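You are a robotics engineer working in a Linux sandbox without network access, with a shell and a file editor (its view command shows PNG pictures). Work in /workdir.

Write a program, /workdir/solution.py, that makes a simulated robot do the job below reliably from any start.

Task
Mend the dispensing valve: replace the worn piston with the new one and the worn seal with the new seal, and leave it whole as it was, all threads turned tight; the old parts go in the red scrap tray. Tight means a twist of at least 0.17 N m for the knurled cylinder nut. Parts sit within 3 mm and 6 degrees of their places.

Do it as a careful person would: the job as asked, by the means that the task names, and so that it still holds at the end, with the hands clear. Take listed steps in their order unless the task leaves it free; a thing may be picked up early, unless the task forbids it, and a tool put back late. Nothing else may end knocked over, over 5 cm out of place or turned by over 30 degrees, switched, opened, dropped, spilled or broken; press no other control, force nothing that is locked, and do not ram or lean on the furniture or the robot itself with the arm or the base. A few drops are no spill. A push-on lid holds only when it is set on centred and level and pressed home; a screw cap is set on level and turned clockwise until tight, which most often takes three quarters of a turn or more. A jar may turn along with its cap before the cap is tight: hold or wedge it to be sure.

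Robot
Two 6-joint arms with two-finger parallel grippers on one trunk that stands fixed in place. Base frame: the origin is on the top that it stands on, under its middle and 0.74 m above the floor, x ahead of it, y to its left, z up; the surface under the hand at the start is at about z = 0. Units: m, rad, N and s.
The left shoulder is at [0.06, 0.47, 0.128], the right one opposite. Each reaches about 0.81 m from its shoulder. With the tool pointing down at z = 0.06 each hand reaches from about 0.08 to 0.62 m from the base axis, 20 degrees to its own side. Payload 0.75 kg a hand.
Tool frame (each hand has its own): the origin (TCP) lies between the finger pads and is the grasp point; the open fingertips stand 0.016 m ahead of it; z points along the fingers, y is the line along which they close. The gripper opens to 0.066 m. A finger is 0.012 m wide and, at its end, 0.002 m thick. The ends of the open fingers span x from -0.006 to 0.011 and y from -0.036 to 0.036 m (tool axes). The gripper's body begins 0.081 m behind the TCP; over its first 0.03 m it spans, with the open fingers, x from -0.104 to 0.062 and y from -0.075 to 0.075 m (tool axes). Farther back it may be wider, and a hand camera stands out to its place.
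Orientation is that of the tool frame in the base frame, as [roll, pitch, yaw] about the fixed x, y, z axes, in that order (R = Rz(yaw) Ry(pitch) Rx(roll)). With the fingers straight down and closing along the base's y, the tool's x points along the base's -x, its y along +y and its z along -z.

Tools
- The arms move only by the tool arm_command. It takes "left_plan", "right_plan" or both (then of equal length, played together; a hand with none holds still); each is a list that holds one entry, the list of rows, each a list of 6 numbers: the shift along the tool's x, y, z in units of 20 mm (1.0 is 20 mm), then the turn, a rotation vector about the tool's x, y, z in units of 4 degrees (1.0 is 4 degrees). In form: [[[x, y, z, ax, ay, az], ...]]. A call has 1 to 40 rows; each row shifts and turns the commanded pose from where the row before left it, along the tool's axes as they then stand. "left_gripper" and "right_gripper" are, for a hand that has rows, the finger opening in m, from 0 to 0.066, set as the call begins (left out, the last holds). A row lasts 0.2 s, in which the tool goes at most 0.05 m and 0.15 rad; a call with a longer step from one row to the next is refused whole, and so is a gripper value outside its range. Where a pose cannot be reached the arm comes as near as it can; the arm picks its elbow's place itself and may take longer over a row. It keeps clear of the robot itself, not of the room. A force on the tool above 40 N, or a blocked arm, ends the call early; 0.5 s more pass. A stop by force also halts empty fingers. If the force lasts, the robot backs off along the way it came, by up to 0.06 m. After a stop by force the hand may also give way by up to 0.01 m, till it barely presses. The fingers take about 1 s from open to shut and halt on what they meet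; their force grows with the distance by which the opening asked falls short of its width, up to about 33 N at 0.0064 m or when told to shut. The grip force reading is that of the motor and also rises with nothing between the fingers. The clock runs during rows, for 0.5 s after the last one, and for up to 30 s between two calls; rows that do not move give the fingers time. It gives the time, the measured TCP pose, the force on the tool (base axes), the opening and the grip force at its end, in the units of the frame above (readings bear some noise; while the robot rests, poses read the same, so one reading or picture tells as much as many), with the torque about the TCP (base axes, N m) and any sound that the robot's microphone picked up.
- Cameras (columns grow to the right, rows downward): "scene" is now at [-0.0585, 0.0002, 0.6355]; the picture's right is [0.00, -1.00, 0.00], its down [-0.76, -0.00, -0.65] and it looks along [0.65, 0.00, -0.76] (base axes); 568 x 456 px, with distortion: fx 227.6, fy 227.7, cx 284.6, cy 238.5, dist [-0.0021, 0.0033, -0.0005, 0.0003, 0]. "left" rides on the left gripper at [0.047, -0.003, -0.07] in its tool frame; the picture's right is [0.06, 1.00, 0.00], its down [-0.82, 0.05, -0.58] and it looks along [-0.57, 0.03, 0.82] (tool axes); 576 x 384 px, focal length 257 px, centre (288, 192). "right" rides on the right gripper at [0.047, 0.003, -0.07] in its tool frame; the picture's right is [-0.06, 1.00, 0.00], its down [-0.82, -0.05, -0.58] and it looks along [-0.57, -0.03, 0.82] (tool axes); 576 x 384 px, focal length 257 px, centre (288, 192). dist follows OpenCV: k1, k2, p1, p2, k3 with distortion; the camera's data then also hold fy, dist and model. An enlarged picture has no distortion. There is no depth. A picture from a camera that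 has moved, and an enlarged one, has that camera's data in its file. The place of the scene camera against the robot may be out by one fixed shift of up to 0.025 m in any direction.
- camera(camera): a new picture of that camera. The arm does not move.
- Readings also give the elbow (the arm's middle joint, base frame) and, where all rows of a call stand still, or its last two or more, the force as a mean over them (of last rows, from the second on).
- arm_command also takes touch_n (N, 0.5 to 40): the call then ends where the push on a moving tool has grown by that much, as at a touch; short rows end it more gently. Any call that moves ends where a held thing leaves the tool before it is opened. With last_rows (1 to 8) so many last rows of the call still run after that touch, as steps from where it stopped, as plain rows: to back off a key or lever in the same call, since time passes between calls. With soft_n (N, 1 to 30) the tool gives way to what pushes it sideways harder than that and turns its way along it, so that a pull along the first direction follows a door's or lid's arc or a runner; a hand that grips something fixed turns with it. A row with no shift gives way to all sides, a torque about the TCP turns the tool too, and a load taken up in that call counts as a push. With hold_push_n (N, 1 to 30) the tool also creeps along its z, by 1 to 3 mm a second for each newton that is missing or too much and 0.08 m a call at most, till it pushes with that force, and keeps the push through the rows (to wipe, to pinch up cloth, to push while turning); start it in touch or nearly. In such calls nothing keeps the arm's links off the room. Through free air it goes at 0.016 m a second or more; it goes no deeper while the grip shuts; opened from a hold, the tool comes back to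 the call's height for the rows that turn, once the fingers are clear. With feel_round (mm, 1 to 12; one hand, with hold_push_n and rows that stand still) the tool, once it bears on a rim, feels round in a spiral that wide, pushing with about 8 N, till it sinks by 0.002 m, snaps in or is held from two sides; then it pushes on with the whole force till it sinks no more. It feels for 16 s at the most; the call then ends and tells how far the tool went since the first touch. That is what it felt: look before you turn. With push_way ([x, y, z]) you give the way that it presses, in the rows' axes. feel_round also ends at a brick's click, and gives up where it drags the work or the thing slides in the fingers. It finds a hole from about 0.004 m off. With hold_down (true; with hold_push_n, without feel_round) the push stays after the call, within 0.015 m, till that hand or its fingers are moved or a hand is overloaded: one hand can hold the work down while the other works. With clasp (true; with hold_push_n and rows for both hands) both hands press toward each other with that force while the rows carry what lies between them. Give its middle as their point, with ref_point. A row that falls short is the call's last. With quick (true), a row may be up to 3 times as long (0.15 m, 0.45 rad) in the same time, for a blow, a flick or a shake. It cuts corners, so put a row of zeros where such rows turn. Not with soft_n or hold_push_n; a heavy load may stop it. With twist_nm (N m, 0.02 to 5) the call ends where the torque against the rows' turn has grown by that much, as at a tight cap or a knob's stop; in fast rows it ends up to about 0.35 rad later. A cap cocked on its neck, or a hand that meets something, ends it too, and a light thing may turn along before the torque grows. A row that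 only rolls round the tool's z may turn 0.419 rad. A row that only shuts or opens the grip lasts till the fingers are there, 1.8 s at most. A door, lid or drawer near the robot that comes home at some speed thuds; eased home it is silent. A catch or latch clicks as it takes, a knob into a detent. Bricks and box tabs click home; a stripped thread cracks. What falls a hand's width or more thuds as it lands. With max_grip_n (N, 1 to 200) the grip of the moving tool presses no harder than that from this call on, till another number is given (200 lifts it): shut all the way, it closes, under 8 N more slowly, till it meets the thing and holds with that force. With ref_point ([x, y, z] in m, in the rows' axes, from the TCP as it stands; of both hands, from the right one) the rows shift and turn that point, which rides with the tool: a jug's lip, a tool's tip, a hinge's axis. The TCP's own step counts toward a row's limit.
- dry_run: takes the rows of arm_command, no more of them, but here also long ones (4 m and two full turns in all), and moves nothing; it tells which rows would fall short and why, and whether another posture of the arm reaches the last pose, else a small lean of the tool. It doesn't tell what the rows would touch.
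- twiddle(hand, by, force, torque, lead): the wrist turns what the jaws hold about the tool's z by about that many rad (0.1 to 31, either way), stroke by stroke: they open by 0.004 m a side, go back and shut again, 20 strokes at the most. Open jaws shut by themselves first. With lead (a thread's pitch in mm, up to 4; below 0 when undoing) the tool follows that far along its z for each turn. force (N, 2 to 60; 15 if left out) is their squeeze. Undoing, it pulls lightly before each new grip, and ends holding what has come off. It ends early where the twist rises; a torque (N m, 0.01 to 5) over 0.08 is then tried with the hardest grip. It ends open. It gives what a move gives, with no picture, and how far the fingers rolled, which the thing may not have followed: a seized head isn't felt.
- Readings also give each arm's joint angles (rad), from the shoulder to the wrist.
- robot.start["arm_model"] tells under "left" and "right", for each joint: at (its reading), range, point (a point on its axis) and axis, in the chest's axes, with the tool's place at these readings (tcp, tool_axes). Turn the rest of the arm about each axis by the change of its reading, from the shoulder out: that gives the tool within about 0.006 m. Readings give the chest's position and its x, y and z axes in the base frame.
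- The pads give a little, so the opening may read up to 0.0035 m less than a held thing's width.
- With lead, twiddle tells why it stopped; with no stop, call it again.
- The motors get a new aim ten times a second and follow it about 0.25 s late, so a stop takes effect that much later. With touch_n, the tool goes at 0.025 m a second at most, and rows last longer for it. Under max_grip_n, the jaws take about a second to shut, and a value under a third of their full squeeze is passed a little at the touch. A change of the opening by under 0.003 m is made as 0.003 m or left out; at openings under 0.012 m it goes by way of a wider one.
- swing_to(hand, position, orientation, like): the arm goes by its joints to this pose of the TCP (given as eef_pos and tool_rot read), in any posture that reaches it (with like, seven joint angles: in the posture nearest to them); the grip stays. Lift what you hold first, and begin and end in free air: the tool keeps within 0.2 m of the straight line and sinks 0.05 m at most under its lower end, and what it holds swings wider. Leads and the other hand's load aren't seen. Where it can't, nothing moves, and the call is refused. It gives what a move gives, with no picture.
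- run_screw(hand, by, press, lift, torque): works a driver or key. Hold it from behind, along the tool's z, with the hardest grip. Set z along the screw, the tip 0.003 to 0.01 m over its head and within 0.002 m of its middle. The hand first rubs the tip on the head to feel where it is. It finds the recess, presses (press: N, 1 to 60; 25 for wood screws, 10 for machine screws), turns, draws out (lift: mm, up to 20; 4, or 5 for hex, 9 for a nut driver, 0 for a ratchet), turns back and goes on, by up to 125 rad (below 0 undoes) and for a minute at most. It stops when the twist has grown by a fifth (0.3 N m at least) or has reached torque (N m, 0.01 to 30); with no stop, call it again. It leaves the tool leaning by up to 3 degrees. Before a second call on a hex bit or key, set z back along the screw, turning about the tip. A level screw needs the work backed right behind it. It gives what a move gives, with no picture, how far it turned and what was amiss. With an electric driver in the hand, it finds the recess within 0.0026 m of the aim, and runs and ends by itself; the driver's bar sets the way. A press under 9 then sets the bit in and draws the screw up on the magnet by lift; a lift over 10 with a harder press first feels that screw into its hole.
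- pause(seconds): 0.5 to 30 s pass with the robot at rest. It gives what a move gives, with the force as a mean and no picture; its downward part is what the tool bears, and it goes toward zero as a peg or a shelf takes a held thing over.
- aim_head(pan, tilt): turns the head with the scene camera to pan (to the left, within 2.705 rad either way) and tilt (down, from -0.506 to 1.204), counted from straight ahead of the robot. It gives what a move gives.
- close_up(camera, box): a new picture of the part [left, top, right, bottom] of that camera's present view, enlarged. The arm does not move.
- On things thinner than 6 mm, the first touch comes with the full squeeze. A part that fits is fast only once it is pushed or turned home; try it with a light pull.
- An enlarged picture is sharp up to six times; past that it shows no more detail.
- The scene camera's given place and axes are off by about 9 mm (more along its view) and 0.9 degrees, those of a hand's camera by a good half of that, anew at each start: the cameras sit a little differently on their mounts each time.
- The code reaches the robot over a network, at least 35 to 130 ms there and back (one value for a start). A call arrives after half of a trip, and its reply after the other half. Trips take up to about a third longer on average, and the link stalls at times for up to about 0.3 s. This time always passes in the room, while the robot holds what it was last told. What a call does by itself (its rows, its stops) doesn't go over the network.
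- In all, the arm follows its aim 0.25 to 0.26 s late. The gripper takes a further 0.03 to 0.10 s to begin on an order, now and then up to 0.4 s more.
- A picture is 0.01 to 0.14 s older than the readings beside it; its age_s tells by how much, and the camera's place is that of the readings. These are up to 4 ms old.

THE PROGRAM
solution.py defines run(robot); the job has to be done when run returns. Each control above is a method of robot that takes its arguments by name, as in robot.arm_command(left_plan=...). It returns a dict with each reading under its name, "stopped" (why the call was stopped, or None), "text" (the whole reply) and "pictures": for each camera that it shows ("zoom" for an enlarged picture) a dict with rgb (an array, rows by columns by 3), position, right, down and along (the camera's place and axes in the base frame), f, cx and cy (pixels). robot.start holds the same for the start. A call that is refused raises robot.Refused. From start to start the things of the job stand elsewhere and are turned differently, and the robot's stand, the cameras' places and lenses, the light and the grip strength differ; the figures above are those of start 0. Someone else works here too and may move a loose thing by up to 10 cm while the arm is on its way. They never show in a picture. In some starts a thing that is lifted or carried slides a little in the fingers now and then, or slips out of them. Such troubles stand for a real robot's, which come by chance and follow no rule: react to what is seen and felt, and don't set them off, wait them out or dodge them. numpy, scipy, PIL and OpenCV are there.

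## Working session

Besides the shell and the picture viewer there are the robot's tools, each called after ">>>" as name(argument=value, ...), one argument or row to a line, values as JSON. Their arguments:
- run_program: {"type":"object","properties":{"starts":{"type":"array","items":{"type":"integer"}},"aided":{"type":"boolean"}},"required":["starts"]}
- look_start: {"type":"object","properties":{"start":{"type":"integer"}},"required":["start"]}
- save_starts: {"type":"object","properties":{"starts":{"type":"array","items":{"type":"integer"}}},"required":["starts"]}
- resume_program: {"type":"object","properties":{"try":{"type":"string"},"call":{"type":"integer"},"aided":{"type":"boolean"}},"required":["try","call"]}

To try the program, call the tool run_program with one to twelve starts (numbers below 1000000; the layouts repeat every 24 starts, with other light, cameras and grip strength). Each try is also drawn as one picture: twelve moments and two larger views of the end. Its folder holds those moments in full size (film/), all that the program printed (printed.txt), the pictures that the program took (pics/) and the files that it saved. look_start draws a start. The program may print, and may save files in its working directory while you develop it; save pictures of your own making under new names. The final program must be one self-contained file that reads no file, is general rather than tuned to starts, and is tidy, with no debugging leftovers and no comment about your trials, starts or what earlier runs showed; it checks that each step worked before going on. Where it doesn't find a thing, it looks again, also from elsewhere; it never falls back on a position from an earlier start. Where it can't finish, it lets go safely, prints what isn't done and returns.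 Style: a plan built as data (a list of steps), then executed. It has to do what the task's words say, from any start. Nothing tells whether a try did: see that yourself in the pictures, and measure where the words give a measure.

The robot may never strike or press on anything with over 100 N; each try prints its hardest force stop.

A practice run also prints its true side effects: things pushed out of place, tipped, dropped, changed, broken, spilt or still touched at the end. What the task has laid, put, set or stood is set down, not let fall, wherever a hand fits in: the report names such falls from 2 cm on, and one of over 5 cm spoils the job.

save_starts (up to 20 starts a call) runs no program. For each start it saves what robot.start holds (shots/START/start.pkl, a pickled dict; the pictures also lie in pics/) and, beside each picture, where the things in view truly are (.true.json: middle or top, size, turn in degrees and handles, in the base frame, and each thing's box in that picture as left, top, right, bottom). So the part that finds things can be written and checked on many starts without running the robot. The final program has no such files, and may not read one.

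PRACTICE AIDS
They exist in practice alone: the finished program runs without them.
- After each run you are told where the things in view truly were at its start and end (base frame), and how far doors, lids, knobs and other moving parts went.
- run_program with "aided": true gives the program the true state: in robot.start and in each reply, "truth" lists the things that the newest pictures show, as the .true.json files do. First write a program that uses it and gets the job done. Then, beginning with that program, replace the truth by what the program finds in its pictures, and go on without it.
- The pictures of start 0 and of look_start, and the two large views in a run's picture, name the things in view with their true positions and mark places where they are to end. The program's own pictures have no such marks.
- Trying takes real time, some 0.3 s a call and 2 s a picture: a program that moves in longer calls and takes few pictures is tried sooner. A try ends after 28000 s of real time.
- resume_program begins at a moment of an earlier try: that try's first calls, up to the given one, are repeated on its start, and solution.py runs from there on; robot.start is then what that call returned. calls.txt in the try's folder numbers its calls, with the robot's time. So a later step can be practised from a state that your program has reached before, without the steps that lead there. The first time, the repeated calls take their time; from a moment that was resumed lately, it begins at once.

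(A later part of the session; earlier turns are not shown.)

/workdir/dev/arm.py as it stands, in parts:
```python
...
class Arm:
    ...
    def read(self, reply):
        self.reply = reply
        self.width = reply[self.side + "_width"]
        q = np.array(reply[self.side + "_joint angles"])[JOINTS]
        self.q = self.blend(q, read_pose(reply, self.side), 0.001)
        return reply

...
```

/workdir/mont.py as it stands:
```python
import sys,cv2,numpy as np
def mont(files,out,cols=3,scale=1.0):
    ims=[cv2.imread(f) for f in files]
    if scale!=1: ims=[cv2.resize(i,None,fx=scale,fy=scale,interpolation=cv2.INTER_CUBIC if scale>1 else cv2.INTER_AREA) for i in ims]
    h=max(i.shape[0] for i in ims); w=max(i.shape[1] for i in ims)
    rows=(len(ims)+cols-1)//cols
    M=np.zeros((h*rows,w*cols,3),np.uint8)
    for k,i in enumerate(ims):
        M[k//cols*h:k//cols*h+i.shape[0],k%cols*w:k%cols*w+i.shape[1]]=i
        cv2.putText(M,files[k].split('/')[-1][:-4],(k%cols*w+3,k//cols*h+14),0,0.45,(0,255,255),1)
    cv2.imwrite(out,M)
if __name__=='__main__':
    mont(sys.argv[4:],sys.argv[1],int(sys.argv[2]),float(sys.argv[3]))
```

```bash
cd /workdir; ls dev runs; wc -l dev/*.py
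```

```text
dev:
arm.py
build.py
bundle.py
cal0.pkl
cal2.pkl
cal8.pkl
dbg.py
e1.py
e2.py
geo.py
kin.py
model.py
plot.py
poses.pkl
rec.py
see.py
t1.py
t2.py
t3.py
t4.py
t4b.py
t5.py
t6.py
vis.py

runs:
003_start1
004_start0
005_start1
005_start2
005_start5
005_start6
006_start0
007_start0
007_start2
007_start8
008_start2
008_start8
009_start1
  200 dev/arm.py
    5 dev/build.py
   47 dev/bundle.py
   17 dev/dbg.py
   27 dev/e1.py
   42 dev/e2.py
   72 dev/geo.py
   36 dev/kin.py
   32 dev/model.py
   16 dev/plot.py
   15 dev/rec.py
  238 dev/see.py
   33 dev/t1.py
   22 dev/t2.py
   10 dev/t3.py
   48 dev/t4.py
    3 dev/t4b.py
   45 dev/t5.py
   26 dev/t6.py
  206 dev/vis.py
 1140 total
```

```bash
cd /workdir/dev; cat geo.py kin.py see.py
```

```text
import cv2
import numpy as np
from scipy.ndimage import map_coordinates
from scipy.optimize import least_squares
from scipy.spatial import ConvexHull
from scipy.spatial.transform import Rotation

MM = 0.001
EX, EY, EZ = np.eye(3)


# ---------------------------------------------------------------- poses

def unit(v):
    v = np.asarray(v, float)
    return v / np.maximum(np.linalg.norm(v, axis=-1, keepdims=True), 1e-12)


def rot(vector):
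    return Rotation.from_rotvec(vector).as_matrix()


def rotvec(R):
    return Rotation.from_matrix(R[:3, :3]).as_rotvec()


def pose(p=(0, 0, 0), R=None):
    T = np.eye(4)
    T[:3, 3] = p
    if R is not None:
        T[:3, :3] = R
    return T


def inv(T):
    return pose(-T[:3, :3].T @ T[:3, 3], T[:3, :3].T)


def apply(T, points):
    return np.asarray(points, float) @ T[:3, :3].T + T[:3, 3]


def moved(T, shift):
    return pose(shift) @ T


def nudged(T, step):
    """T shifted by step[:3] and turned about its own origin by step[3:], in the outer axes."""
    return pose(T[:3, 3] + step[:3], rot(step[3:]) @ T[:3, :3])


def gap(T, goal):
    """The step for which nudged(T, step) is the goal."""
    return np.r_[goal[:3, 3] - T[:3, 3], rotvec(goal[:3, :3] @ T[:3, :3].T)]


def swing(a, b):
    """The least rotation that turns direction a into direction b."""
    a, b = unit(a), unit(b)
    axis = np.cross(a, b)
    if np.linalg.norm(axis) < 1e-9:
        axis = np.cross(a, EX if abs(a[0]) < 0.9 else EY)
    return rot(unit(axis) * np.arccos(np.clip(a @ b, -1, 1)))


def angle(a, b):
    return float(np.arccos(np.clip(unit(a) @ unit(b), -1, 1)))


def down(yaw):
    """Tool axes with the fingers straight down; at yaw 0 they close along the base's y."""
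    return rot(EZ * yaw) @ np.diag([-1.0, 1.0, -1.0])
from geo import *
JOINTS = [0, 1, 3, 4, 5, 6]
class Chain:
    """The arm's geometry as the motors' readings give it."""

    def __init__(self, start, side):
        model = start["arm_model"][side]
        chest = pose(start["chest position"], Rotation.from_matrix(np.array(start["chest axes"]).T).as_matrix())
        self.rest = np.array(model["at"])[JOINTS]
        self.limits = np.array(model["range"])[JOINTS].T
        self.points = apply(chest, np.array(model["point"])[JOINTS])
        self.axes = unit(np.array(model["axis"])[JOINTS] @ chest[:3, :3].T)
        self.tool = chest @ pose(model["tcp"], Rotation.from_matrix(np.array(model["tool_axes"]).T).as_matrix())

    def forward(self, q):
        """The tool's pose and its Jacobian."""
        T, axes, points = np.eye(4), [], []
        for axis, point, turn in zip(self.axes, self.points, q - self.rest):
            axes.append(T[:3, :3] @ axis)
            points.append(apply(T, point))
            R = cv2.Rodrigues(axis * turn)[0]
            T = T @ pose(point - R @ point, R)
        T = T @ self.tool
        return T, np.c_[np.cross(axes, T[:3, 3] - np.array(points)), axes].T

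    def solve(self, goal, q):
        """The joint angles next to q that give the pose, or None."""
        for _ in range(40):
            T, J = self.forward(q)
            miss = gap(T, goal)
            if np.abs(miss).max() < 1e-6:
                return q
            step = np.linalg.solve(J.T @ J + 1e-7 * np.eye(6), J.T @ miss)
            q = np.clip(q + step * min(1, 0.4 / np.abs(step).max()), *self.limits)
        return None
def read_pose(r,side): return pose(r[side+'_eef_pos'],Rotation.from_euler('xyz',r[side+'_tool_rot']).as_matrix())
from geo import *
# ---------------------------------------------------------------- shapes and pictures

class Shape:
    """A rigid thing as its visible edges and the convex solids that hide what is behind (sizes in mm)."""

    def __init__(self):
        self.lines, self.rings, self.walls, self.solids = [], [], [], []

    def line(self, a, b):
        self.lines.append((np.array(a) * MM, np.array(b) * MM))
        return self

    def ring(self, r, z, at=(0, 0)):
        self.rings.append((np.array([at[0], at[1], z]) * MM, r * MM))
        return self

    def solid(self, corners, grow=-0.15):
        planes = np.unique(ConvexHull(np.array(corners) * MM).equations.round(7), axis=0)
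        self.solids.append(planes - [0, 0, 0, grow * MM])
        return self

    def box(self, x, y, z, edges="xyz", levels=(0, 1)):
        self.solid([(a, b, c) for a in x for b in y for c in z])
        for i in (0, 1):
            for j in (0, 1):
                if "x" in edges and j in levels:
                    self.line((x[0], y[i], z[j]), (x[1], y[i], z[j]))
                if "y" in edges and j in levels:
                    self.line((x[i], y[0], z[j]), (x[i], y[1], z[j]))
                if "z" in edges:
                    self.line((x[i], y[j], z[0]), (x[i], y[j], z[1]))
        return self

    def drum(self, r, z, at=(0, 0), rings=(0, 1), wall=True):
        turn = np.linspace(0, 2 * np.pi, 20, endpoint=False)
        self.solid([(at[0] + r * np.cos(t), at[1] + r * np.sin(t), h) for t in turn for h in z], -0.05)
        for i in rings:
            self.ring(r, z[i], at)
        if wall:
            self.walls.append((np.array(at) * MM, r * MM, z[0] * MM, z[1] * MM))
        return self

    def middle(self):
        return np.mean([end for ends in self.lines for end in ends] + [centre for centre, _ in self.rings], axis=0)

    def samples(self, eye, spacing):
        """Points along the edges as seen from eye, with the edges' directions and numbers."""
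        lines = list(self.lines)
        for at, r, z0, z1 in self.walls:
            way = eye[:2] - at
            if np.linalg.norm(way) > 1.5 * r:
                for side in (-1, 1):
                    t = np.arctan2(way[1], way[0]) + side * np.arccos(r / np.linalg.norm(way))
                    foot = at + r * np.array([np.cos(t), np.sin(t)])
                    lines.append((np.r_[foot, z0], np.r_[foot, z1]))
            else:
                lines += [None, None]
        points, ways, numbers = [], [], []
        for number, ends in enumerate(lines):
            if ends is not None:
                n = max(2, int(np.linalg.norm(ends[1] - ends[0]) / spacing))
                points.append(ends[0] + np.outer((np.arange(n) + 0.5) / n, ends[1] - ends[0]))
                ways.append(np.tile(unit(ends[1] - ends[0]), (n, 1)))
                numbers.append(np.full(n, number))
        for number, (centre, r) in enumerate(self.rings, len(lines)):
            t = np.linspace(0, 2 * np.pi, max(12, int(2 * np.pi * r / spacing)), endpoint=False)
            points.append(centre + r * np.c_[np.cos(t), np.sin(t), 0 * t])
            ways.append(np.c_[-np.sin(t), np.cos(t), 0 * t])
            numbers.append(np.full(len(t), number))
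        return np.vstack(points), np.vstack(ways), np.concatenate(numbers)

    def hides(self, eye, points):
        hidden = np.zeros(len(points), bool)
        for planes in self.solids:
            outside = planes[:, :3] @ eye + planes[:, 3]
            rate = (points - eye) @ planes[:, :3].T
            t = -outside / np.where(np.abs(rate) < 1e-12, 1e-12, rate)
            enter = np.where(rate < 0, t, 0).max(1)
            leave = np.where(rate >= 0, t, 1).min(1)
            hidden |= np.minimum(leave, 1) > np.maximum(enter, 0)
        return hidden


class View:
    """A picture with its pinhole camera; T is the camera's pose."""

    def __init__(self, picture, T=None):
        self.rgb = np.asarray(picture["rgb"])
        self.f, self.centre = picture["f"], np.array([picture["cx"], picture["cy"]]) - 0.5
        axes = Rotation.from_matrix(np.c_[picture["right"], picture["down"], picture["along"]])
        self.T = pose(picture["position"], axes.as_matrix()) if T is None else T
        self.size = np.array(self.rgb.shape[1::-1])
        self.smooth = cv2.GaussianBlur(self.rgb.astype(np.float32), (0, 0), 0.8)

    def project(self, points, T=None):
        local = apply(inv(self.T if T is None else T), points)
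        return self.centre + self.f * local[..., :2] / np.maximum(local[..., 2:], 1e-3)

    def ray(self, pixel):
        flat = (np.asarray(pixel, float) - self.centre) / self.f
        return unit(np.concatenate([flat, np.ones_like(flat[..., :1])], -1) @ self.T[:3, :3].T)

    def at_height(self, pixel, z):
        way = self.ray(pixel)
        return self.T[:3, 3] + way * (z - self.T[2, 3]) / way[..., 2:]

    def box(self, at, radius, zoom=6):
        """The part of this picture that shows a ball of the radius round a point."""
        half = self.f * radius / np.linalg.norm(at - self.T[:3, 3]) * self.size / self.size[1]
        half = np.clip(half, self.size / 2 / zoom, self.size / 2)
        middle = np.clip(self.project(at), half, self.size - half)
        return np.rint(np.r_[middle - half, middle + half]).astype(int).tolist()

    def inside(self, pixels, margin=3):
        return np.all((pixels > margin) & (pixels < self.size - 1 - margin), axis=-1)

    def colours(self, pixels):
        flat = pixels.reshape(len(pixels), -1, 2).astype(np.float32)
        found = cv2.remap(self.smooth, flat, None, cv2.INTER_LINEAR, borderMode=cv2.BORDER_REPLICATE)
        return found.reshape(pixels.shape[:-1] + (3,))

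    def outline(self, shape, T, others=(), spacing=5):
        """The edge points of a shape that are in sight: points and directions (own axes), edge numbers."""
        eye = apply(inv(T), self.T[:3, 3])
        points, ways, numbers = shape.samples(eye, spacing * np.linalg.norm(eye - shape.middle()) / self.f)
        placed = apply(T, points)
        keep = self.inside(self.project(placed)) & ((placed - self.T[:3, 3]) @ self.T[:3, 2] > 0.02)
        keep &= np.abs(np.sum(unit(points - eye) * ways, 1)) < 0.97
        for thing, where in [(shape, T), *others]:
            back = inv(where)
            keep[keep] = ~thing.hides(apply(back, self.T[:3, 3]), apply(back, placed[keep]))
        return points[keep], ways[keep], numbers[keep]

    def normals(self, points, ways):
        pixels = self.project(points)
        along = unit(self.project(points + 1e-4 * ways) - pixels)
        return pixels, along[:, ::-1] * [1, -1]

    def slopes(self, pixels, normals, reach):
        """The colour's rate of change across each edge, at half-pixel steps out to the reach."""
        steps = np.arange(-reach - 1, reach + 1.1, 0.5)
        across = pixels[:, None] + steps[:, None] * normals[:, None]
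        along = (normals[:, ::-1] * [1, -1])[:, None]
        profile = sum(self.colours(across + k * along) for k in (-1.5, 0, 1.5)) / 3
        return steps[1:-1], np.linalg.norm(profile[:, 2:] - profile[:, :-2], axis=-1)

    def edges(self, pixels, normals, reach):
        """The offset of the likeliest edge along each normal, and a weight that is 0 where there is none."""
        steps, slope = self.slopes(pixels, normals, reach)
        before, here, after = slope[:, :-2], slope[:, 1:-1], slope[:, 2:]
        peak = (here >= before) & (here > after) & (here > 4)
        worth = peak * np.sqrt(np.minimum(here, 60)) * np.exp(-(steps[1:-1] / reach) ** 2)
        rows, best = np.arange(len(pixels)), worth.argmax(1)
        a, b, c = before[rows, best], here[rows, best], after[rows, best]
        offset = steps[1:-1][best] + 0.25 * (a - c) / np.minimum(a - 2 * b + c, -1e-6)
        found = worth[rows, best] > 0
        return np.where(found, offset, 0), found * np.minimum(b / 20, 1)

    def best_shift(self, pixels, normals, reach):
        """The shift in the picture, within the reach, that lays the most edge points on edges that run their way."""
        scale = min(1.0, 16 / reach)
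        small = cv2.GaussianBlur(cv2.resize(self.smooth, None, fx=scale, fy=scale, interpolation=cv2.INTER_AREA), (0, 0), 0.6)
        gx, gy = (cv2.Sobel(small, cv2.CV_32F, *order) / 8 for order in ((1, 0), (0, 1)))
        xx, xy, yy = (gx * gx).sum(2), (gx * gy).sum(2), (gy * gy).sum(2)
        r = int(np.ceil(reach * scale))
        norm = xx + yy + 25
        fields = np.pad(np.stack([(xx - yy) / norm, 2 * xy / norm]), ((0, 0), (r + 1, r + 1), (r + 1, r + 1)))
        total = np.zeros((2 * r + 1, 2 * r + 1))
        for (u, v), (a, b) in zip(np.rint((pixels + 0.5) * scale + 0.5).astype(int), normals):
            patch = fields[:, v:v + 2 * r + 1, u:u + 2 * r + 1]
            total += np.maximum(patch[0] * (a * a - b * b) + patch[1] * 2 * a * b, 0) ** 2
        row, column = np.unravel_index(total.argmax(), total.shape)
        return np.array([column - r, row - r]) / scale, total.max() / len(pixels)


class Match:
    """How well a fit came out: the share of edge points found, their number, and the information on its numbers."""

    def __init__(self, numbers, share, count, information):
        self.numbers, self.share, self.count, self.information = numbers, share, count, information


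def fit(sights, spread, reaches, search=0):
    """Adjusts some numbers, from zero, until modelled edges lie on those in the pictures.

    Each sight is (view, shape, place, screens): place(numbers) is the shape's pose in the frame of the view, and
    screens are (shape, pose) of what may hide it. Spread is how far each number may be out. Reaches and the first,
    rough search are lengths at the thing.
    """
    prior = np.diag(1 / np.asarray(spread, float) ** 2)
    x, steps = np.zeros(len(prior)), np.eye(len(prior)) * 1e-6
    for stage, reach in enumerate([search] * bool(search) + list(reaches)):
        targets = []
        for view, shape, place, screens in sights:
            T = place(x)
            points, ways, _ = view.outline(shape, T, screens)
            if len(points) < 4:
                continue
            pixels, normals = view.normals(apply(T, points), ways @ T[:3, :3].T)
            scale = view.f / np.linalg.norm(apply(T, points.mean(0)) - view.T[:3, 3])
            span = max(reach * scale, 1.5)
            if search and stage == 0:
                shift = view.best_shift(pixels, normals, span)[0]
                offsets, weights = normals @ shift, np.full(len(points), 0.3)
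            else:
                offsets, weights = view.edges(pixels, normals, span)
            targets.append((view, place, points, pixels + offsets[:, None] * normals, normals, weights, span, scale))
        if not targets:
            return Match(x, 0.0, 0, 0 * prior)

        def misses(numbers):
            return np.concatenate([np.sum((view.project(apply(place(numbers), points)) - goal) * normals, 1)
                                   for view, place, points, goal, normals, *_ in targets])

        weights, spans, scales = (np.concatenate([np.broadcast_to(t[k], len(t[2])) for t in targets]) for k in (5, 6, 7))
        miss = misses(x)
        J = np.stack([misses(x + step) - miss for step in steps], 1) / 1e-6
        for _ in range(5):
            trust = weights / (1 + (4 * miss / spans) ** 2) / np.maximum(spans / 2, 1) ** 2
            information = J.T @ (trust[:, None] * J)
            x = x - np.linalg.solve(information + prior, J.T @ (trust * miss) + prior @ x)
            miss = misses(x)
    found = (weights > 0) & (np.abs(miss) < np.maximum(0.7, 0.25 * MM * scales))
    return Match(x, found.mean(), len(miss), information)


def register(view, things, screens=(), search=0, spread=(0.004, 0.03), reaches=(2.5, 1.5, 1, 0.6, 0.4)):
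    """Moves the view's camera to where the things, which stand at known poses, fit its picture."""
    start = view.T

    def sight(k):
        shape, T = things[k]
        return view, shape, lambda x: start @ inv(nudged(start, x)) @ T, [*things[:k], *things[k + 1:], *screens]

    match = fit([sight(k) for k in range(len(things))], np.repeat(spread, 3), np.array(reaches) * MM, search)
    view.T = nudged(start, match.numbers)
    return match
```

```bash
cd /workdir/dev; cat model.py arm.py rec.py dbg.py e2.py build.py
```

```text
from see import *
# ---------------------------------------------------------------- the things (sizes in mm)

STUD = 29
def stand_shape():
    shape = Shape().box((-24, 24), (-38, 38), (40, 72)).box((-39.1, 39.1), (-65.1, 65.1), (0, 6.5), "xy", (1,))
    for side in (-1, 1):
        shape.box((-21, 21), (24 * side, 38 * side), (8, 40), "z")
        shape.ring(6, 9, (-27, 54 * side)).ring(6, 9, (27, 54 * side))
    return shape
def cylinder_shape():
    return Shape().box((-23.9, 23.9), (-38, 38), (0, 52))
def nut_shape():
    return Shape().drum(10.3, (4, 13.3), rings=()).ring(10.2, 14).ring(3.75, 14)
STAND, CYLINDER, NUT = stand_shape(), cylinder_shape(), nut_shape()
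HOLDER = Shape().box((-30, 30), (-30, 30), (0, 38), levels=(1,)).ring(3.4, 38)

def finger_edges(width):
    shape = Shape()
    for side in (-1, 1):
        for a, b in (((7.7, -0.11, 16), (-1.78, -0.11, 16)), ((-1.78, -0.11, 16), (-14.57, 3.5, -20)),
                     ((8.52, 2.74, 14), (12.33, 11.16, -5))):
            shape.line(*[(x, side * (width / MM / 2 + y), z) for x, y, z in (a, b)])
    return shape

def hand_shape(width):
    shape = Shape()
    for side in (-1, 1):
        sections = ((16, -1.8, 8.6, 0, 1.8), (-20, -14.6, 15.3, 0, 18), (-55, -27, 22, 0, 36), (-81, -36, 24, 0, 42))
        shape.solid([(x, side * (width / MM / 2 + y), z) for z, x0, x1, y0, y1 in sections
                     for x in (x0, x1) for y in (y0, y1)], 0.6)
    return shape
from kin import *
from model import *
class Trouble(Exception):
    """A step did not work."""

MOUNTS = {side: pose([0.0472, -0.0029 * s, -0.07], Rotation.from_matrix(np.c_[
    [0.0594 * s, 0.9982, 0], [-0.8167, 0.0486 * s, -0.5749], [-0.5739, 0.0348 * s, 0.8182]]).as_matrix())
    for side, s in (("left", 1), ("right", -1))}
STIFFNESS = np.array([45, 265, 230, 78, 37, 10.4])

class Arm:
    """One arm: where its tool truly is in the valve's frame, and moves that allow for its soft, sticky joints."""

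    def __init__(self, robot, side):
        self.robot, self.side, self.chain = robot, side, Chain(robot.start, side)
        self.mount = MOUNTS[side]
        self.errors = np.zeros(18)
        self.doubt = np.diag(np.r_[[0.025] * 6, [0.012] * 3, 0.02, 0.02, 0.03, [0.0007] * 3, [0.003] * 3] ** 2)
        self.valve = np.eye(4)
        self.band = np.array([np.array([0, -11, -4, 0, 0, 0]), [3, 17, 10, 2, 5, 3]]).T * 0.001
        self.band_doubt = np.array([np.diag([0.005, 0.3 * h]) ** 2 for h in self.band[:, 1]])
        self.q = self.seen_at = self.chain.rest
        self.read(robot.start)
        self.command = self.chain.forward(self.q)[0]

    def read(self, reply):
        self.reply = reply
        self.width = reply[self.side + "_width"]
        q = np.array(reply[self.side + "_joint angles"])[JOINTS]
        self.q = self.blend(q, read_pose(reply, self.side), 0.001)
        return reply

    def blend(self, q, T, turn_noise):
        """The joint angles that agree best with a reading of the joints and a reading of the pose."""
        here, J = self.chain.forward(q)
        weight = 1 / np.repeat([0.0001, turn_noise], 3) ** 2
        return q + np.linalg.solve(J.T @ (weight[:, None] * J) + np.eye(6) / 0.001 ** 2, J.T @ (weight * gap(here, T)))

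    def bent(self, q, errors):
        """The true joint angles: the read ones with their offsets and their sag under the arm's weight."""
        T, J = self.chain.forward(q)
        lever = (J[2] + 0.1 * np.cross(J[3:].T, -T[:3, 2])[:, 2]) / 0.3
        return q + errors[:6] + np.r_[0, errors[6], errors[7], errors[8], errors[8], 0] * lever

    def frame(self, errors):
        return inv(nudged(self.valve, np.r_[errors[9:11], 0, 0, 0, errors[11]]))

    def tool_at(self, q, errors):
        return nudged(self.frame(errors) @ self.chain.forward(self.bent(q, errors))[0], errors[12:])

    @property
    def tool(self):
        return self.tool_at(self.q, self.errors)

    def angles(self, goal, q):
        """The joint readings, next to q, at which the tool truly has this pose; None if there are none."""
        true = self.chain.solve(inv(self.frame(self.errors)) @ nudged(goal, -self.errors[12:]), self.bent(q, self.errors))
        if true is None:
            return None
        q = true - self.errors[:6]
        return q + true - self.bent(q, self.errors)

    def picture(self, at=None, radius=0.05, zoom=6):
        """A view from the hand camera, enlarged round a point if one is given."""
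        if at is None:
            picture = self.robot.camera(camera=self.side)["pictures"][self.side]
        else:
            whole = View(self.robot.start["pictures"][self.side], self.tool @ self.mount)
            picture = self.robot.close_up(camera=self.side, box=whole.box(at, radius, zoom))["pictures"]["zoom"]
        view = View(picture)
        self.q = self.blend(self.q, view.T @ inv(MOUNTS[self.side]), 0.001)
        view.T = self.tool @ self.mount
        return view

    def learn(self, camera, information):
        """Takes in a measurement of where the hand camera is."""
        travel = np.abs(self.q - self.seen_at).max()
        keep = np.r_[np.ones(12), np.full(6, np.exp(-travel / 0.25) * 0.95)]
        fresh = np.r_[np.zeros(12), [0.0007] * 3, [0.003] * 3] ** 2 * (1 - keep ** 2)
        before, doubt = self.errors * keep, self.doubt * np.outer(keep, keep) + np.diag(fresh)
        noise = np.linalg.inv(information + np.eye(6)) * 0.7 ** 2 + np.diag(np.repeat([0.0001, 0.001], 3) ** 2)
        errors = before
        for _ in range(3):
            here = self.tool_at(self.q, errors) @ self.mount
            H = np.stack([gap(here, self.tool_at(self.q, errors + step) @ self.mount) for step in np.eye(18) * 1e-6], 1) / 1e-6
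            gain = doubt @ H.T @ np.linalg.inv(H @ doubt @ H.T + noise)
            errors = before + gain @ (gap(here, camera) + H @ (errors - before))
        self.errors, self.doubt, self.seen_at = errors, (np.eye(18) - gain @ H) @ doubt, self.q

    def play(self, commands, **options):
        """Sends rows that take the commanded pose through those of these joint angles."""
        rows = []
        for q in commands:
            goal = self.chain.forward(q)[0]
            whole = gap(self.command, goal)
            parts = int(max(np.linalg.norm(whole[:3]) / 0.048, np.linalg.norm(whole[3:]) / 0.145)) + 1
            for _ in range(parts):
                after = nudged(self.command, whole / parts)
                step = inv(self.command) @ after
                rows.append(np.r_[step[:3, 3] / 0.02, np.degrees(rotvec(step)) / 4].tolist())
                self.command = after
        for first in range(0, len(rows), 40):
            reply = self.read(self.robot.arm_command(**{self.side + "_plan": [rows[first:first + 40]]}, **options))
            if reply["stopped"]:
                self.command = self.chain.forward(self.q + self.band[:, 0])[0]
                self.band_doubt[:, 0, 0] += self.band[:, 1] ** 2
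                break
        return reply

    def path(self, goals, pace):
        """Joint angles along straight lines through the goals, a row's travel apart."""
        T, path = self.tool, [self.q]
        for goal in goals:
            whole = gap(T, goal)
            parts = int(max(np.linalg.norm(whole[:3]) / pace, np.linalg.norm(whole[3:]) / min(0.13, 6 * pace))) + 1
            for k in range(1, parts + 1):
                path.append(self.angles(nudged(T, whole * k / parts), path[-1]))
                if path[-1] is None or np.abs(path[-1] - path[-2]).max() > 0.6:
                    raise Trouble("the %s arm cannot reach there" % self.side)
            T = goal

    def move(self, *goals, pace=0.025, force=None, free=True, **options):
        """Goes along straight lines through the goals; each joint is led by as much as its friction takes.

        With force, the arm also presses that hard at the end. Only a free move teaches the joints' dead bands.
        """
        path = self.path(goals, pace)
        path = np.vstack([path[:-1], path[-2] + np.outer([0.7, 1], path[-1] - path[-2])])
        bias, half = self.band.T
        commands, way, mark = [], np.zeros(6), path[0]
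        for before, q in zip(path, path[1:]):
            going = np.abs(q - mark) > 0.0003
            way, mark = np.where(going, np.sign(q - mark), way), np.where(going, q, mark)
            if not commands:
                commands.append(before + bias + 0.9 * way * half)
            commands.append(q + bias + way * half)
        lead = commands[-1]
        commands += [lead] * 2
        if force is not None:
            J = self.chain.forward(path[-1])[1]
            extra = J[:3].T @ (inv(self.frame(self.errors))[:3, :3] @ force) / STIFFNESS
            commands += [lead + extra * share for share in (0.25, 0.5, 0.75, 1, 1, 1)]
        else:
            commands.append(path[-1] + bias + 0.3 * way * half)
        start = self.q
        reply = self.play(commands, **options)
        if free and force is None and not reply["stopped"]:
            self.learn_bands(lead - self.q, way, start, path)
        return reply

    def learn_bands(self, lag, way, start, path):
        self.band_doubt[:, 0, 0] += (0.0005 + 0.01 * np.abs(path[-1] - start).max()) ** 2
        self.band_doubt[:, 1, 1] += 0.0002 ** 2
        for j in np.flatnonzero(way):
            H = np.array([1, way[j]])
            turned = (self.q[j] - (path[:, j].min() if way[j] > 0 else path[:, j].max())) * way[j]
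            surprise = lag[j] - H @ self.band[j]
            if turned > 0.0015 or surprise * way[j] > 0:
                gain = self.band_doubt[j] @ H / (H @ self.band_doubt[j] @ H + 0.0008 ** 2)
                self.band[j] += gain * surprise
                self.band_doubt[j] -= np.outer(gain, H @ self.band_doubt[j])

    def settle(self, goal, within=0.0004, tries=4, point=(0, 0, 0), **options):
        """Moves until a point of the tool is this near to where the goal has it."""
        for _ in range(tries):
            miss = np.linalg.norm(apply(self.tool, point) - apply(goal, point))
            if miss < within and np.linalg.norm(gap(self.tool, goal)[3:]) < max(0.006, 10 * within):
                return True
            self.move(goal, pace=max(0.003, min(0.025, miss / 4)), **options)
        return np.linalg.norm(apply(self.tool, point) - apply(goal, point)) < 2 * within

    def grip(self, width, rows=4, **options):
        """Sets the fingers while the arm rests."""
        q = self.q + self.band[:, 0]
        return self.play([q] * rows, **{self.side + "_gripper": float(width)}, **options)

    def swing(self, goal, like=None):
        """Goes by the joints to a pose in free air, after which the commanded pose is known exactly."""
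        q = self.angles(goal, self.q if like is None else like)
        if q is None:
            raise Trouble("the %s arm cannot reach there" % self.side)
        T = self.chain.forward(q)[0]
        self.read(self.robot.swing_to(hand=self.side, position=T[:3, 3].tolist(), like=np.insert(q, 2, 0).tolist(),
                                      orientation=Rotation.from_matrix(T[:3, :3]).as_euler("xyz").tolist()))
        self.command = T
        self.band[:, 0] = np.array([0, -11, -4, 0, 0, 0]) * 0.001
        self.band_doubt[:, 0, 0] += 0.003 ** 2

    def find_mount(self):
        """Measures how the camera sits on the hand, from the fingers' edges at two openings."""
        sights, start = [], self.mount
        for width in (0.018, 0.044):
            self.grip(width)
            view = self.picture(apply(self.tool, [0, 0, 0.004]), 0.036 if width > 0.03 else 0.024)
            view.T = start
            sights.append((view, finger_edges(self.width), lambda x: start @ inv(nudged(start, x)), ()))
        match = fit(sights, [0.005] * 3 + [0.008] * 3, np.array([3, 2, 1.2, 0.6, 0.3, 0.2]) * MM, search=0.012)
        self.mount = nudged(start, match.numbers)
        return match
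import pickle, time
class Recorder:
    def __init__(self, robot):
        self._r=robot; self.Refused=robot.Refused; self.start=robot.start; self.calls=[]
        self.calls.append(('start',{},self._plain(robot.start),0))
    def _plain(self,r):
        d={k:v for k,v in r.items() if k!='pictures'}
        d['pictures']={k:{a:p[a] for a in p.keys()} for k,p in r.get('pictures',{}).items()}
        return d
    def __getattr__(self,name):
        def call(**kw):
            t=time.time(); r=getattr(self._r,name)(**kw)
            self.calls.append((name,kw,self._plain(r),time.time()-t)); return r
        return call
    def save(self): pickle.dump(self.calls,open('calls.pkl','wb'))
import os
np.set_printoptions(precision=2,suppress=True,linewidth=220)
_log=[]
def log(*a):
    with open('log.txt','a') as f: print(*a,file=f)
def draw(view, things, others=(), scale=1, spacing=4):
    im=cv2.resize(view.rgb[:,:,::-1],None,fx=scale,fy=scale,interpolation=cv2.INTER_CUBIC)
    for i,(shape,T) in enumerate(things):
        p,w,_=view.outline(shape,T,[t for j,t in enumerate(things) if j!=i]+list(others),spacing)
        for u in view.project(apply(T,p)):
            u=(u+0.5)*scale-0.5
            cv2.circle(im,(int(round(u[0]*16)),int(round(u[1]*16))),10,(0,0,255) if i%2==0 else (255,0,255),-1,cv2.LINE_AA,4)
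    return im
def keep(tag,view,things=(),others=(),**extra):
    _log.append(dict(tag=tag,rgb=view.rgb,f=view.f,centre=view.centre,T=view.T,**extra))
    cv2.imwrite('d%03d_%s.jpg'%(len(_log),tag),draw(view,things,others),[cv2.IMWRITE_JPEG_QUALITY,92])
def dump(): pickle.dump(_log,open('views.pkl','wb'))
def run(robot):
    robot=Recorder(robot)
    try: go(robot)
    finally:
        dump()
        for c in robot.calls: c[2]['pictures']={} if c[0]!='start' else c[2]['pictures']
        robot.save()
def go(robot):
    T={t['name']:t for t in robot.start['truth']}
    V=pose(np.array(T['blue air cylinder']['centre'])*[1,1,0])
    L,R=Arm(robot,'left'),Arm(robot,'right'); L.valve=R.valve=V
    things={'stand':(STAND,np.eye(4)),'cyl':(CYLINDER,pose([0,0,.072])),'n1':(NUT,pose([0,.029,.124])),'n2':(NUT,pose([0,-.029,.124])),'holder':(HOLDER,pose([.1,-.135,0]))}
    def look(A,tag,search=0,at=None,radius=0.06):
        v=A.picture(at,radius); T0=v.T; scr=[(hand_shape(A.width),A.tool)]
        m=register(v,list(things.values()),scr,search,*([(0.02,0.05),(5,4,3,2,1.5,1,0.6,0.4)] if search>0.01 else []))
        log(tag,'share %.2f n %d'%(m.share,m.count),'tcp innovation',gap(T0@inv(A.mount),v.T@inv(A.mount))*1000)
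        keep(tag,v,list(things.values()),[(hand_shape(A.width),v.T@inv(A.mount))],side=A.side,width=A.width,mount=A.mount,things=list(things))
        if m.share>0.6: A.learn(v.T,m.information)
        log('    errors',A.errors*1000)
    def show(A,goal,tag): log(tag,'t %.0f miss'%A.reply['clock'],gap(goal,A.tool)*1000,'band',A.band.T.ravel()*1000,'w',A.width,A.reply['stopped'])
    def aim(at,yaw,tilt,dist):
        Rt=down(yaw)@rot(EY*tilt); return pose(np.array(at)-Rt[:,2]*dist-Rt[:,0]*0.015,Rt)
    for A,p,yaw in ((L,[-.1,.2,.2],-1.2),(R,[-.1,-.3,.2],1.0)):
        g=pose(p,down(yaw)); A.swing(g); show(A,g,'swing')
        m=A.find_mount(); log('mount',m.share,m.count,m.numbers*1000)
    for k,(yaw,tilt) in enumerate(((-1.0,-0.5),(0,-0.3),(-1.8,-0.3))):
        g=aim([0,0,.07],yaw,tilt,0.16); L.move(g); show(L,g,'view'); look(L,'L',0.04 if k==0 else 0.008)
    g=pose([0,.029,.17],down(-1.0)); L.move(g); show(L,g,'over'); look(L,'L',0.005)
    for k,(yaw,tilt,d) in enumerate(((1.0,-0.9,0.22),(1.2,-1.0,0.14))):
        g=aim([0,0,.07],yaw,tilt,d); R.move(g); show(R,g,'Rview'); look(R,'R',0.04 if k==0 else 0.008)
    L.grip(0.032)
    g=pose([0,.029,.155],down(-1.0))
    for k in range(3): L.move(g,pace=0.005); show(L,g,'fine')
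    look(L,'L')
    g=pose([0,.029,.142],down(-1.0))
    for k in range(3): L.move(g,pace=0.005); show(L,g,'fine')
    look(L,'L'); look(R,'Rz',at=np.array([0,0.02,.13]),radius=0.03)
    for k in range(3):
        r=L.read(robot.twiddle(hand='left',by=-9,force=30,lead=-1.0)); log(r['text'][:330].replace('\n',' | ')); log([x for x in r['text'].split('\n') if not x.startswith(('left_','right_','chest','head','clock'))],robot.calls[-1][3])
        show(L,g,'twiddled'); look(R,'Rz',at=np.array([0,0.02,.13]),radius=0.03)
        if L.width<0.0225: break
    look(L,'L')
import sys,re
out=[]
for f in sys.argv[1:]:
    out.append(re.sub(r'(?m)^from (geo|vis|kin|rec|arm|model|see) import \*\n','',open('/workdir/dev/'+f).read()))
open('/workdir/solution.py','w').write('\n'.join(out))
```

```bash
cd /workdir/dev; sed -i 's/,things=list(things))/,names=list(things))/' e2.py; python3 build.py geo.py kin.py see.py model.py arm.py rec.py dbg.py e2.py; python3 -c "import ast;ast.parse(open('/workdir/solution.py').read())"
```

```text
(no output)
```

>>> run_program(
  starts=[1],
  aided=true,
)

```text
start 1: the program crashed; ended at 27 s after 20 calls; force stops 0; side effects: none; picture: runs/010_start1/film.png
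truly, at the start (base frame, m): new seal middle [0.459, 0.02, 0.011], turned -155.0 degrees; new piston middle [0.177, -0.088, 0.029], turned 90.0 degrees; blue air cylinder middle [0.3, 0.05, 0.098], turned -90.0 degrees; knurled cylinder nut middle [0.3, 0.079, 0.131], turned -90.0 degrees; knurled cylinder nut middle [0.3, 0.021, 0.131], turned -90.0 degrees; scrap top [0.3, 0.315, 0.004], turned -90.0 degrees; red scrap tray middle [0.3, 0.315, 0.014], turned -90.0 degrees; black valve coil middle [0.251, -0.385, 0.016], turned -90.0 degrees; blue valve coil middle [0.343, -0.385, 0.016], turned -90.0 degrees; manifold bar middle [0.272, -0.6, 0.035], turned -90.0 degrees; knurled coil nut middle [0.435, -0.466, 0.007], turned -90.0 degrees; blue valve coil middle [0.251, -0.323, 0.016], turned -90.0 degrees; black valve coil middle [0.343, -0.323, 0.016], turned -90.0 degrees; knurled coil nut middle [0.435, -0.408, 0.007], turned -90.0 degrees; knurled coil nut middle [0.435, -0.35, 0.007], turned -90.0 degrees; valve leaflet middle [0.606, 0.123, 0.133], turned -91.0 degrees
truly, at the end (base frame, m): new seal middle [0.459, 0.02, 0.011], turned -155.0 degrees; new piston middle [0.177, -0.088, 0.029], turned 90.0 degrees; blue air cylinder middle [0.3, 0.05, 0.098], turned -90.0 degrees; knurled cylinder nut middle [0.3, 0.079, 0.131], turned -90.0 degrees; knurled cylinder nut middle [0.3, 0.021, 0.131], turned -90.0 degrees; scrap top [0.3, 0.315, 0.004], turned -90.0 degrees; piston holder middle [0.4, -0.085, 0.019], turned -90.0 degrees; red scrap tray middle [0.3, 0.315, 0.014], turned -90.0 degrees; blue valve coil middle [0.251, -0.323, 0.016], turned -90.0 degrees; valve leaflet middle [0.606, 0.123, 0.133], turned -91.0 degrees; black valve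 coil middle [0.343, -0.323, 0.016], turned -90.0 degrees; black valve coil middle [0.251, -0.385, 0.016], turned -90.0 degrees; blue valve coil middle [0.343, -0.385, 0.016], turned -90.0 degrees; knurled coil nut middle [0.435, -0.35, 0.007], turned -90.0 degrees; knurled coil nut middle [0.435, -0.408, 0.007], turned -90.0 degrees
Traceback (most recent call last):
  File "solution.py", line 615, in run
    try: go(robot)
         ~~^^^^^^^
  File "solution.py", line 642, in go
    g=aim([0,0,.07],yaw,tilt,d); R.move(g); show(R,g,'Rview'); look(R,'R',0.04 if k==0 else 0.008)
                                 ~~~~~~^^^
  File "solution.py", line 505, in move
    path = self.path(goals, pace)
  File "solution.py", line 496, in path
    raise Trouble("the %s arm cannot reach there" % self.side)
<run_path>.Trouble: the right arm cannot reach there
```

```bash
cd /workdir; cat runs/010_start1/log.txt; ls runs/010_start1; python3 mont.py pics/a.png 2 1 runs/010_start1/d*.jpg
```

```text
swing t 2 miss [ 0.79 -0.6  -5.61 21.67 15.87  8.08] band [  0. -11.  -4.   0.   0.   0.   3.  17.  10.   2.   5.   3.] w 0.0659 None
mount 1.0 366 [ -3.72   0.25   8.7  -11.43   0.73  -7.  ]
swing t 6 miss [ 0.4  -0.78  0.31 -0.91  2.62 -3.36] band [  0. -11.  -4.   0.   0.   0.   3.  17.  10.   2.   5.   3.] w 0.0659 None
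mount 1.0 338 [-0.1  -2.66 -1.43  7.43 -6.49  8.91]
view t 12 miss [ 1.73 -0.88 -4.85  9.96  7.26  1.56] band [  3.74 -20.91  -1.55  -3.11  -1.04   3.05   3.05  13.18   9.67   2.02   5.04   3.04] w 0.0437 None
L share 0.81 n 290 tcp innovation [ -0.43  -3.74   1.13  -1.72 -22.84  22.18]
    errors [ -7.16   0.93  -0.67 -19.04 -12.68   0.21  -0.27   0.18   0.5    5.99   3.84 -18.05  -0.01  -0.    -0.03  -0.05  -0.42   0.17]
view t 16 miss [-1.19  0.32  1.12 -0.79  0.25 -0.12] band [  1.72 -17.92  -2.21  -3.43  -3.12   1.65   3.05  13.18   9.67   2.02   4.97   3.04] w 0.0437 None
L share 0.89 n 276 tcp innovation [ -0.73  -0.43   1.11  -6.83 -20.3    9.94]
    errors [  4.98   4.02  -3.33 -39.48 -13.21  40.32   1.57  -1.98  -1.64   5.4    3.4    0.41   0.02  -0.14  -0.06  -1.08  -1.36   1.04]
view t 20 miss [ 0.52  0.01 -0.36  2.81 -1.99  2.88] band [  0.94 -19.22  -0.96   0.55  -3.14  -2.03   3.05  13.18   9.67   2.02   4.97   3.05] w 0.0437 None
L share 0.91 n 230 tcp innovation [-0.55 -0.46 -0.41 11.14 -0.74 -3.47]
    errors [  8.42  -2.6    0.34 -44.2  -11.19  49.23  -2.23  -0.21  -4.9    4.7    4.11   6.06  -0.2   -0.14  -0.06   2.82  -1.57  -0.91]
over t 23 miss [-0.22 -0.11 -0.94 -0.72  1.25 -4.14] band [  1.03 -19.42  -3.79  -0.87  -0.17   2.2    3.05  13.18   9.67   2.03   4.97   3.13] w 0.0437 None
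L share 0.85 n 398 tcp innovation [-0.01  0.42 -0.12 -3.25  1.1   2.33]
    errors [  8.31  -1.51   0.52 -44.22 -11.36  49.27  -1.85   0.47  -4.31   4.89   3.9    5.8   -0.15   0.16  -0.09  -0.27  -0.36   0.84]
Rview t 27 miss [  0.76  -0.63  -5.48 -15.69   7.21   1.76] band [  5.75 -18.27  -5.92 -21.16  -1.1   23.06   3.03  15.72   9.88   2.06   5.02   3.13] w 0.0444 None
R share 0.77 n 229 tcp innovation [  1.91   1.8   -4.23 -26.3  -32.72  16.11]
    errors [ -0.9    5.03   4.64 -25.89   0.24 -18.06  -1.29  -1.28   0.42  -0.21  -2.72   2.52   0.     0.    -0.03   0.04  -0.46  -0.02]
calls.pkl
calls.txt
d001_L.jpg
d002_L.jpg
d003_L.jpg
d004_L.jpg
d005_R.jpg
film
film.png
log.txt
pics
printed.txt
solution.py
views.pkl
```

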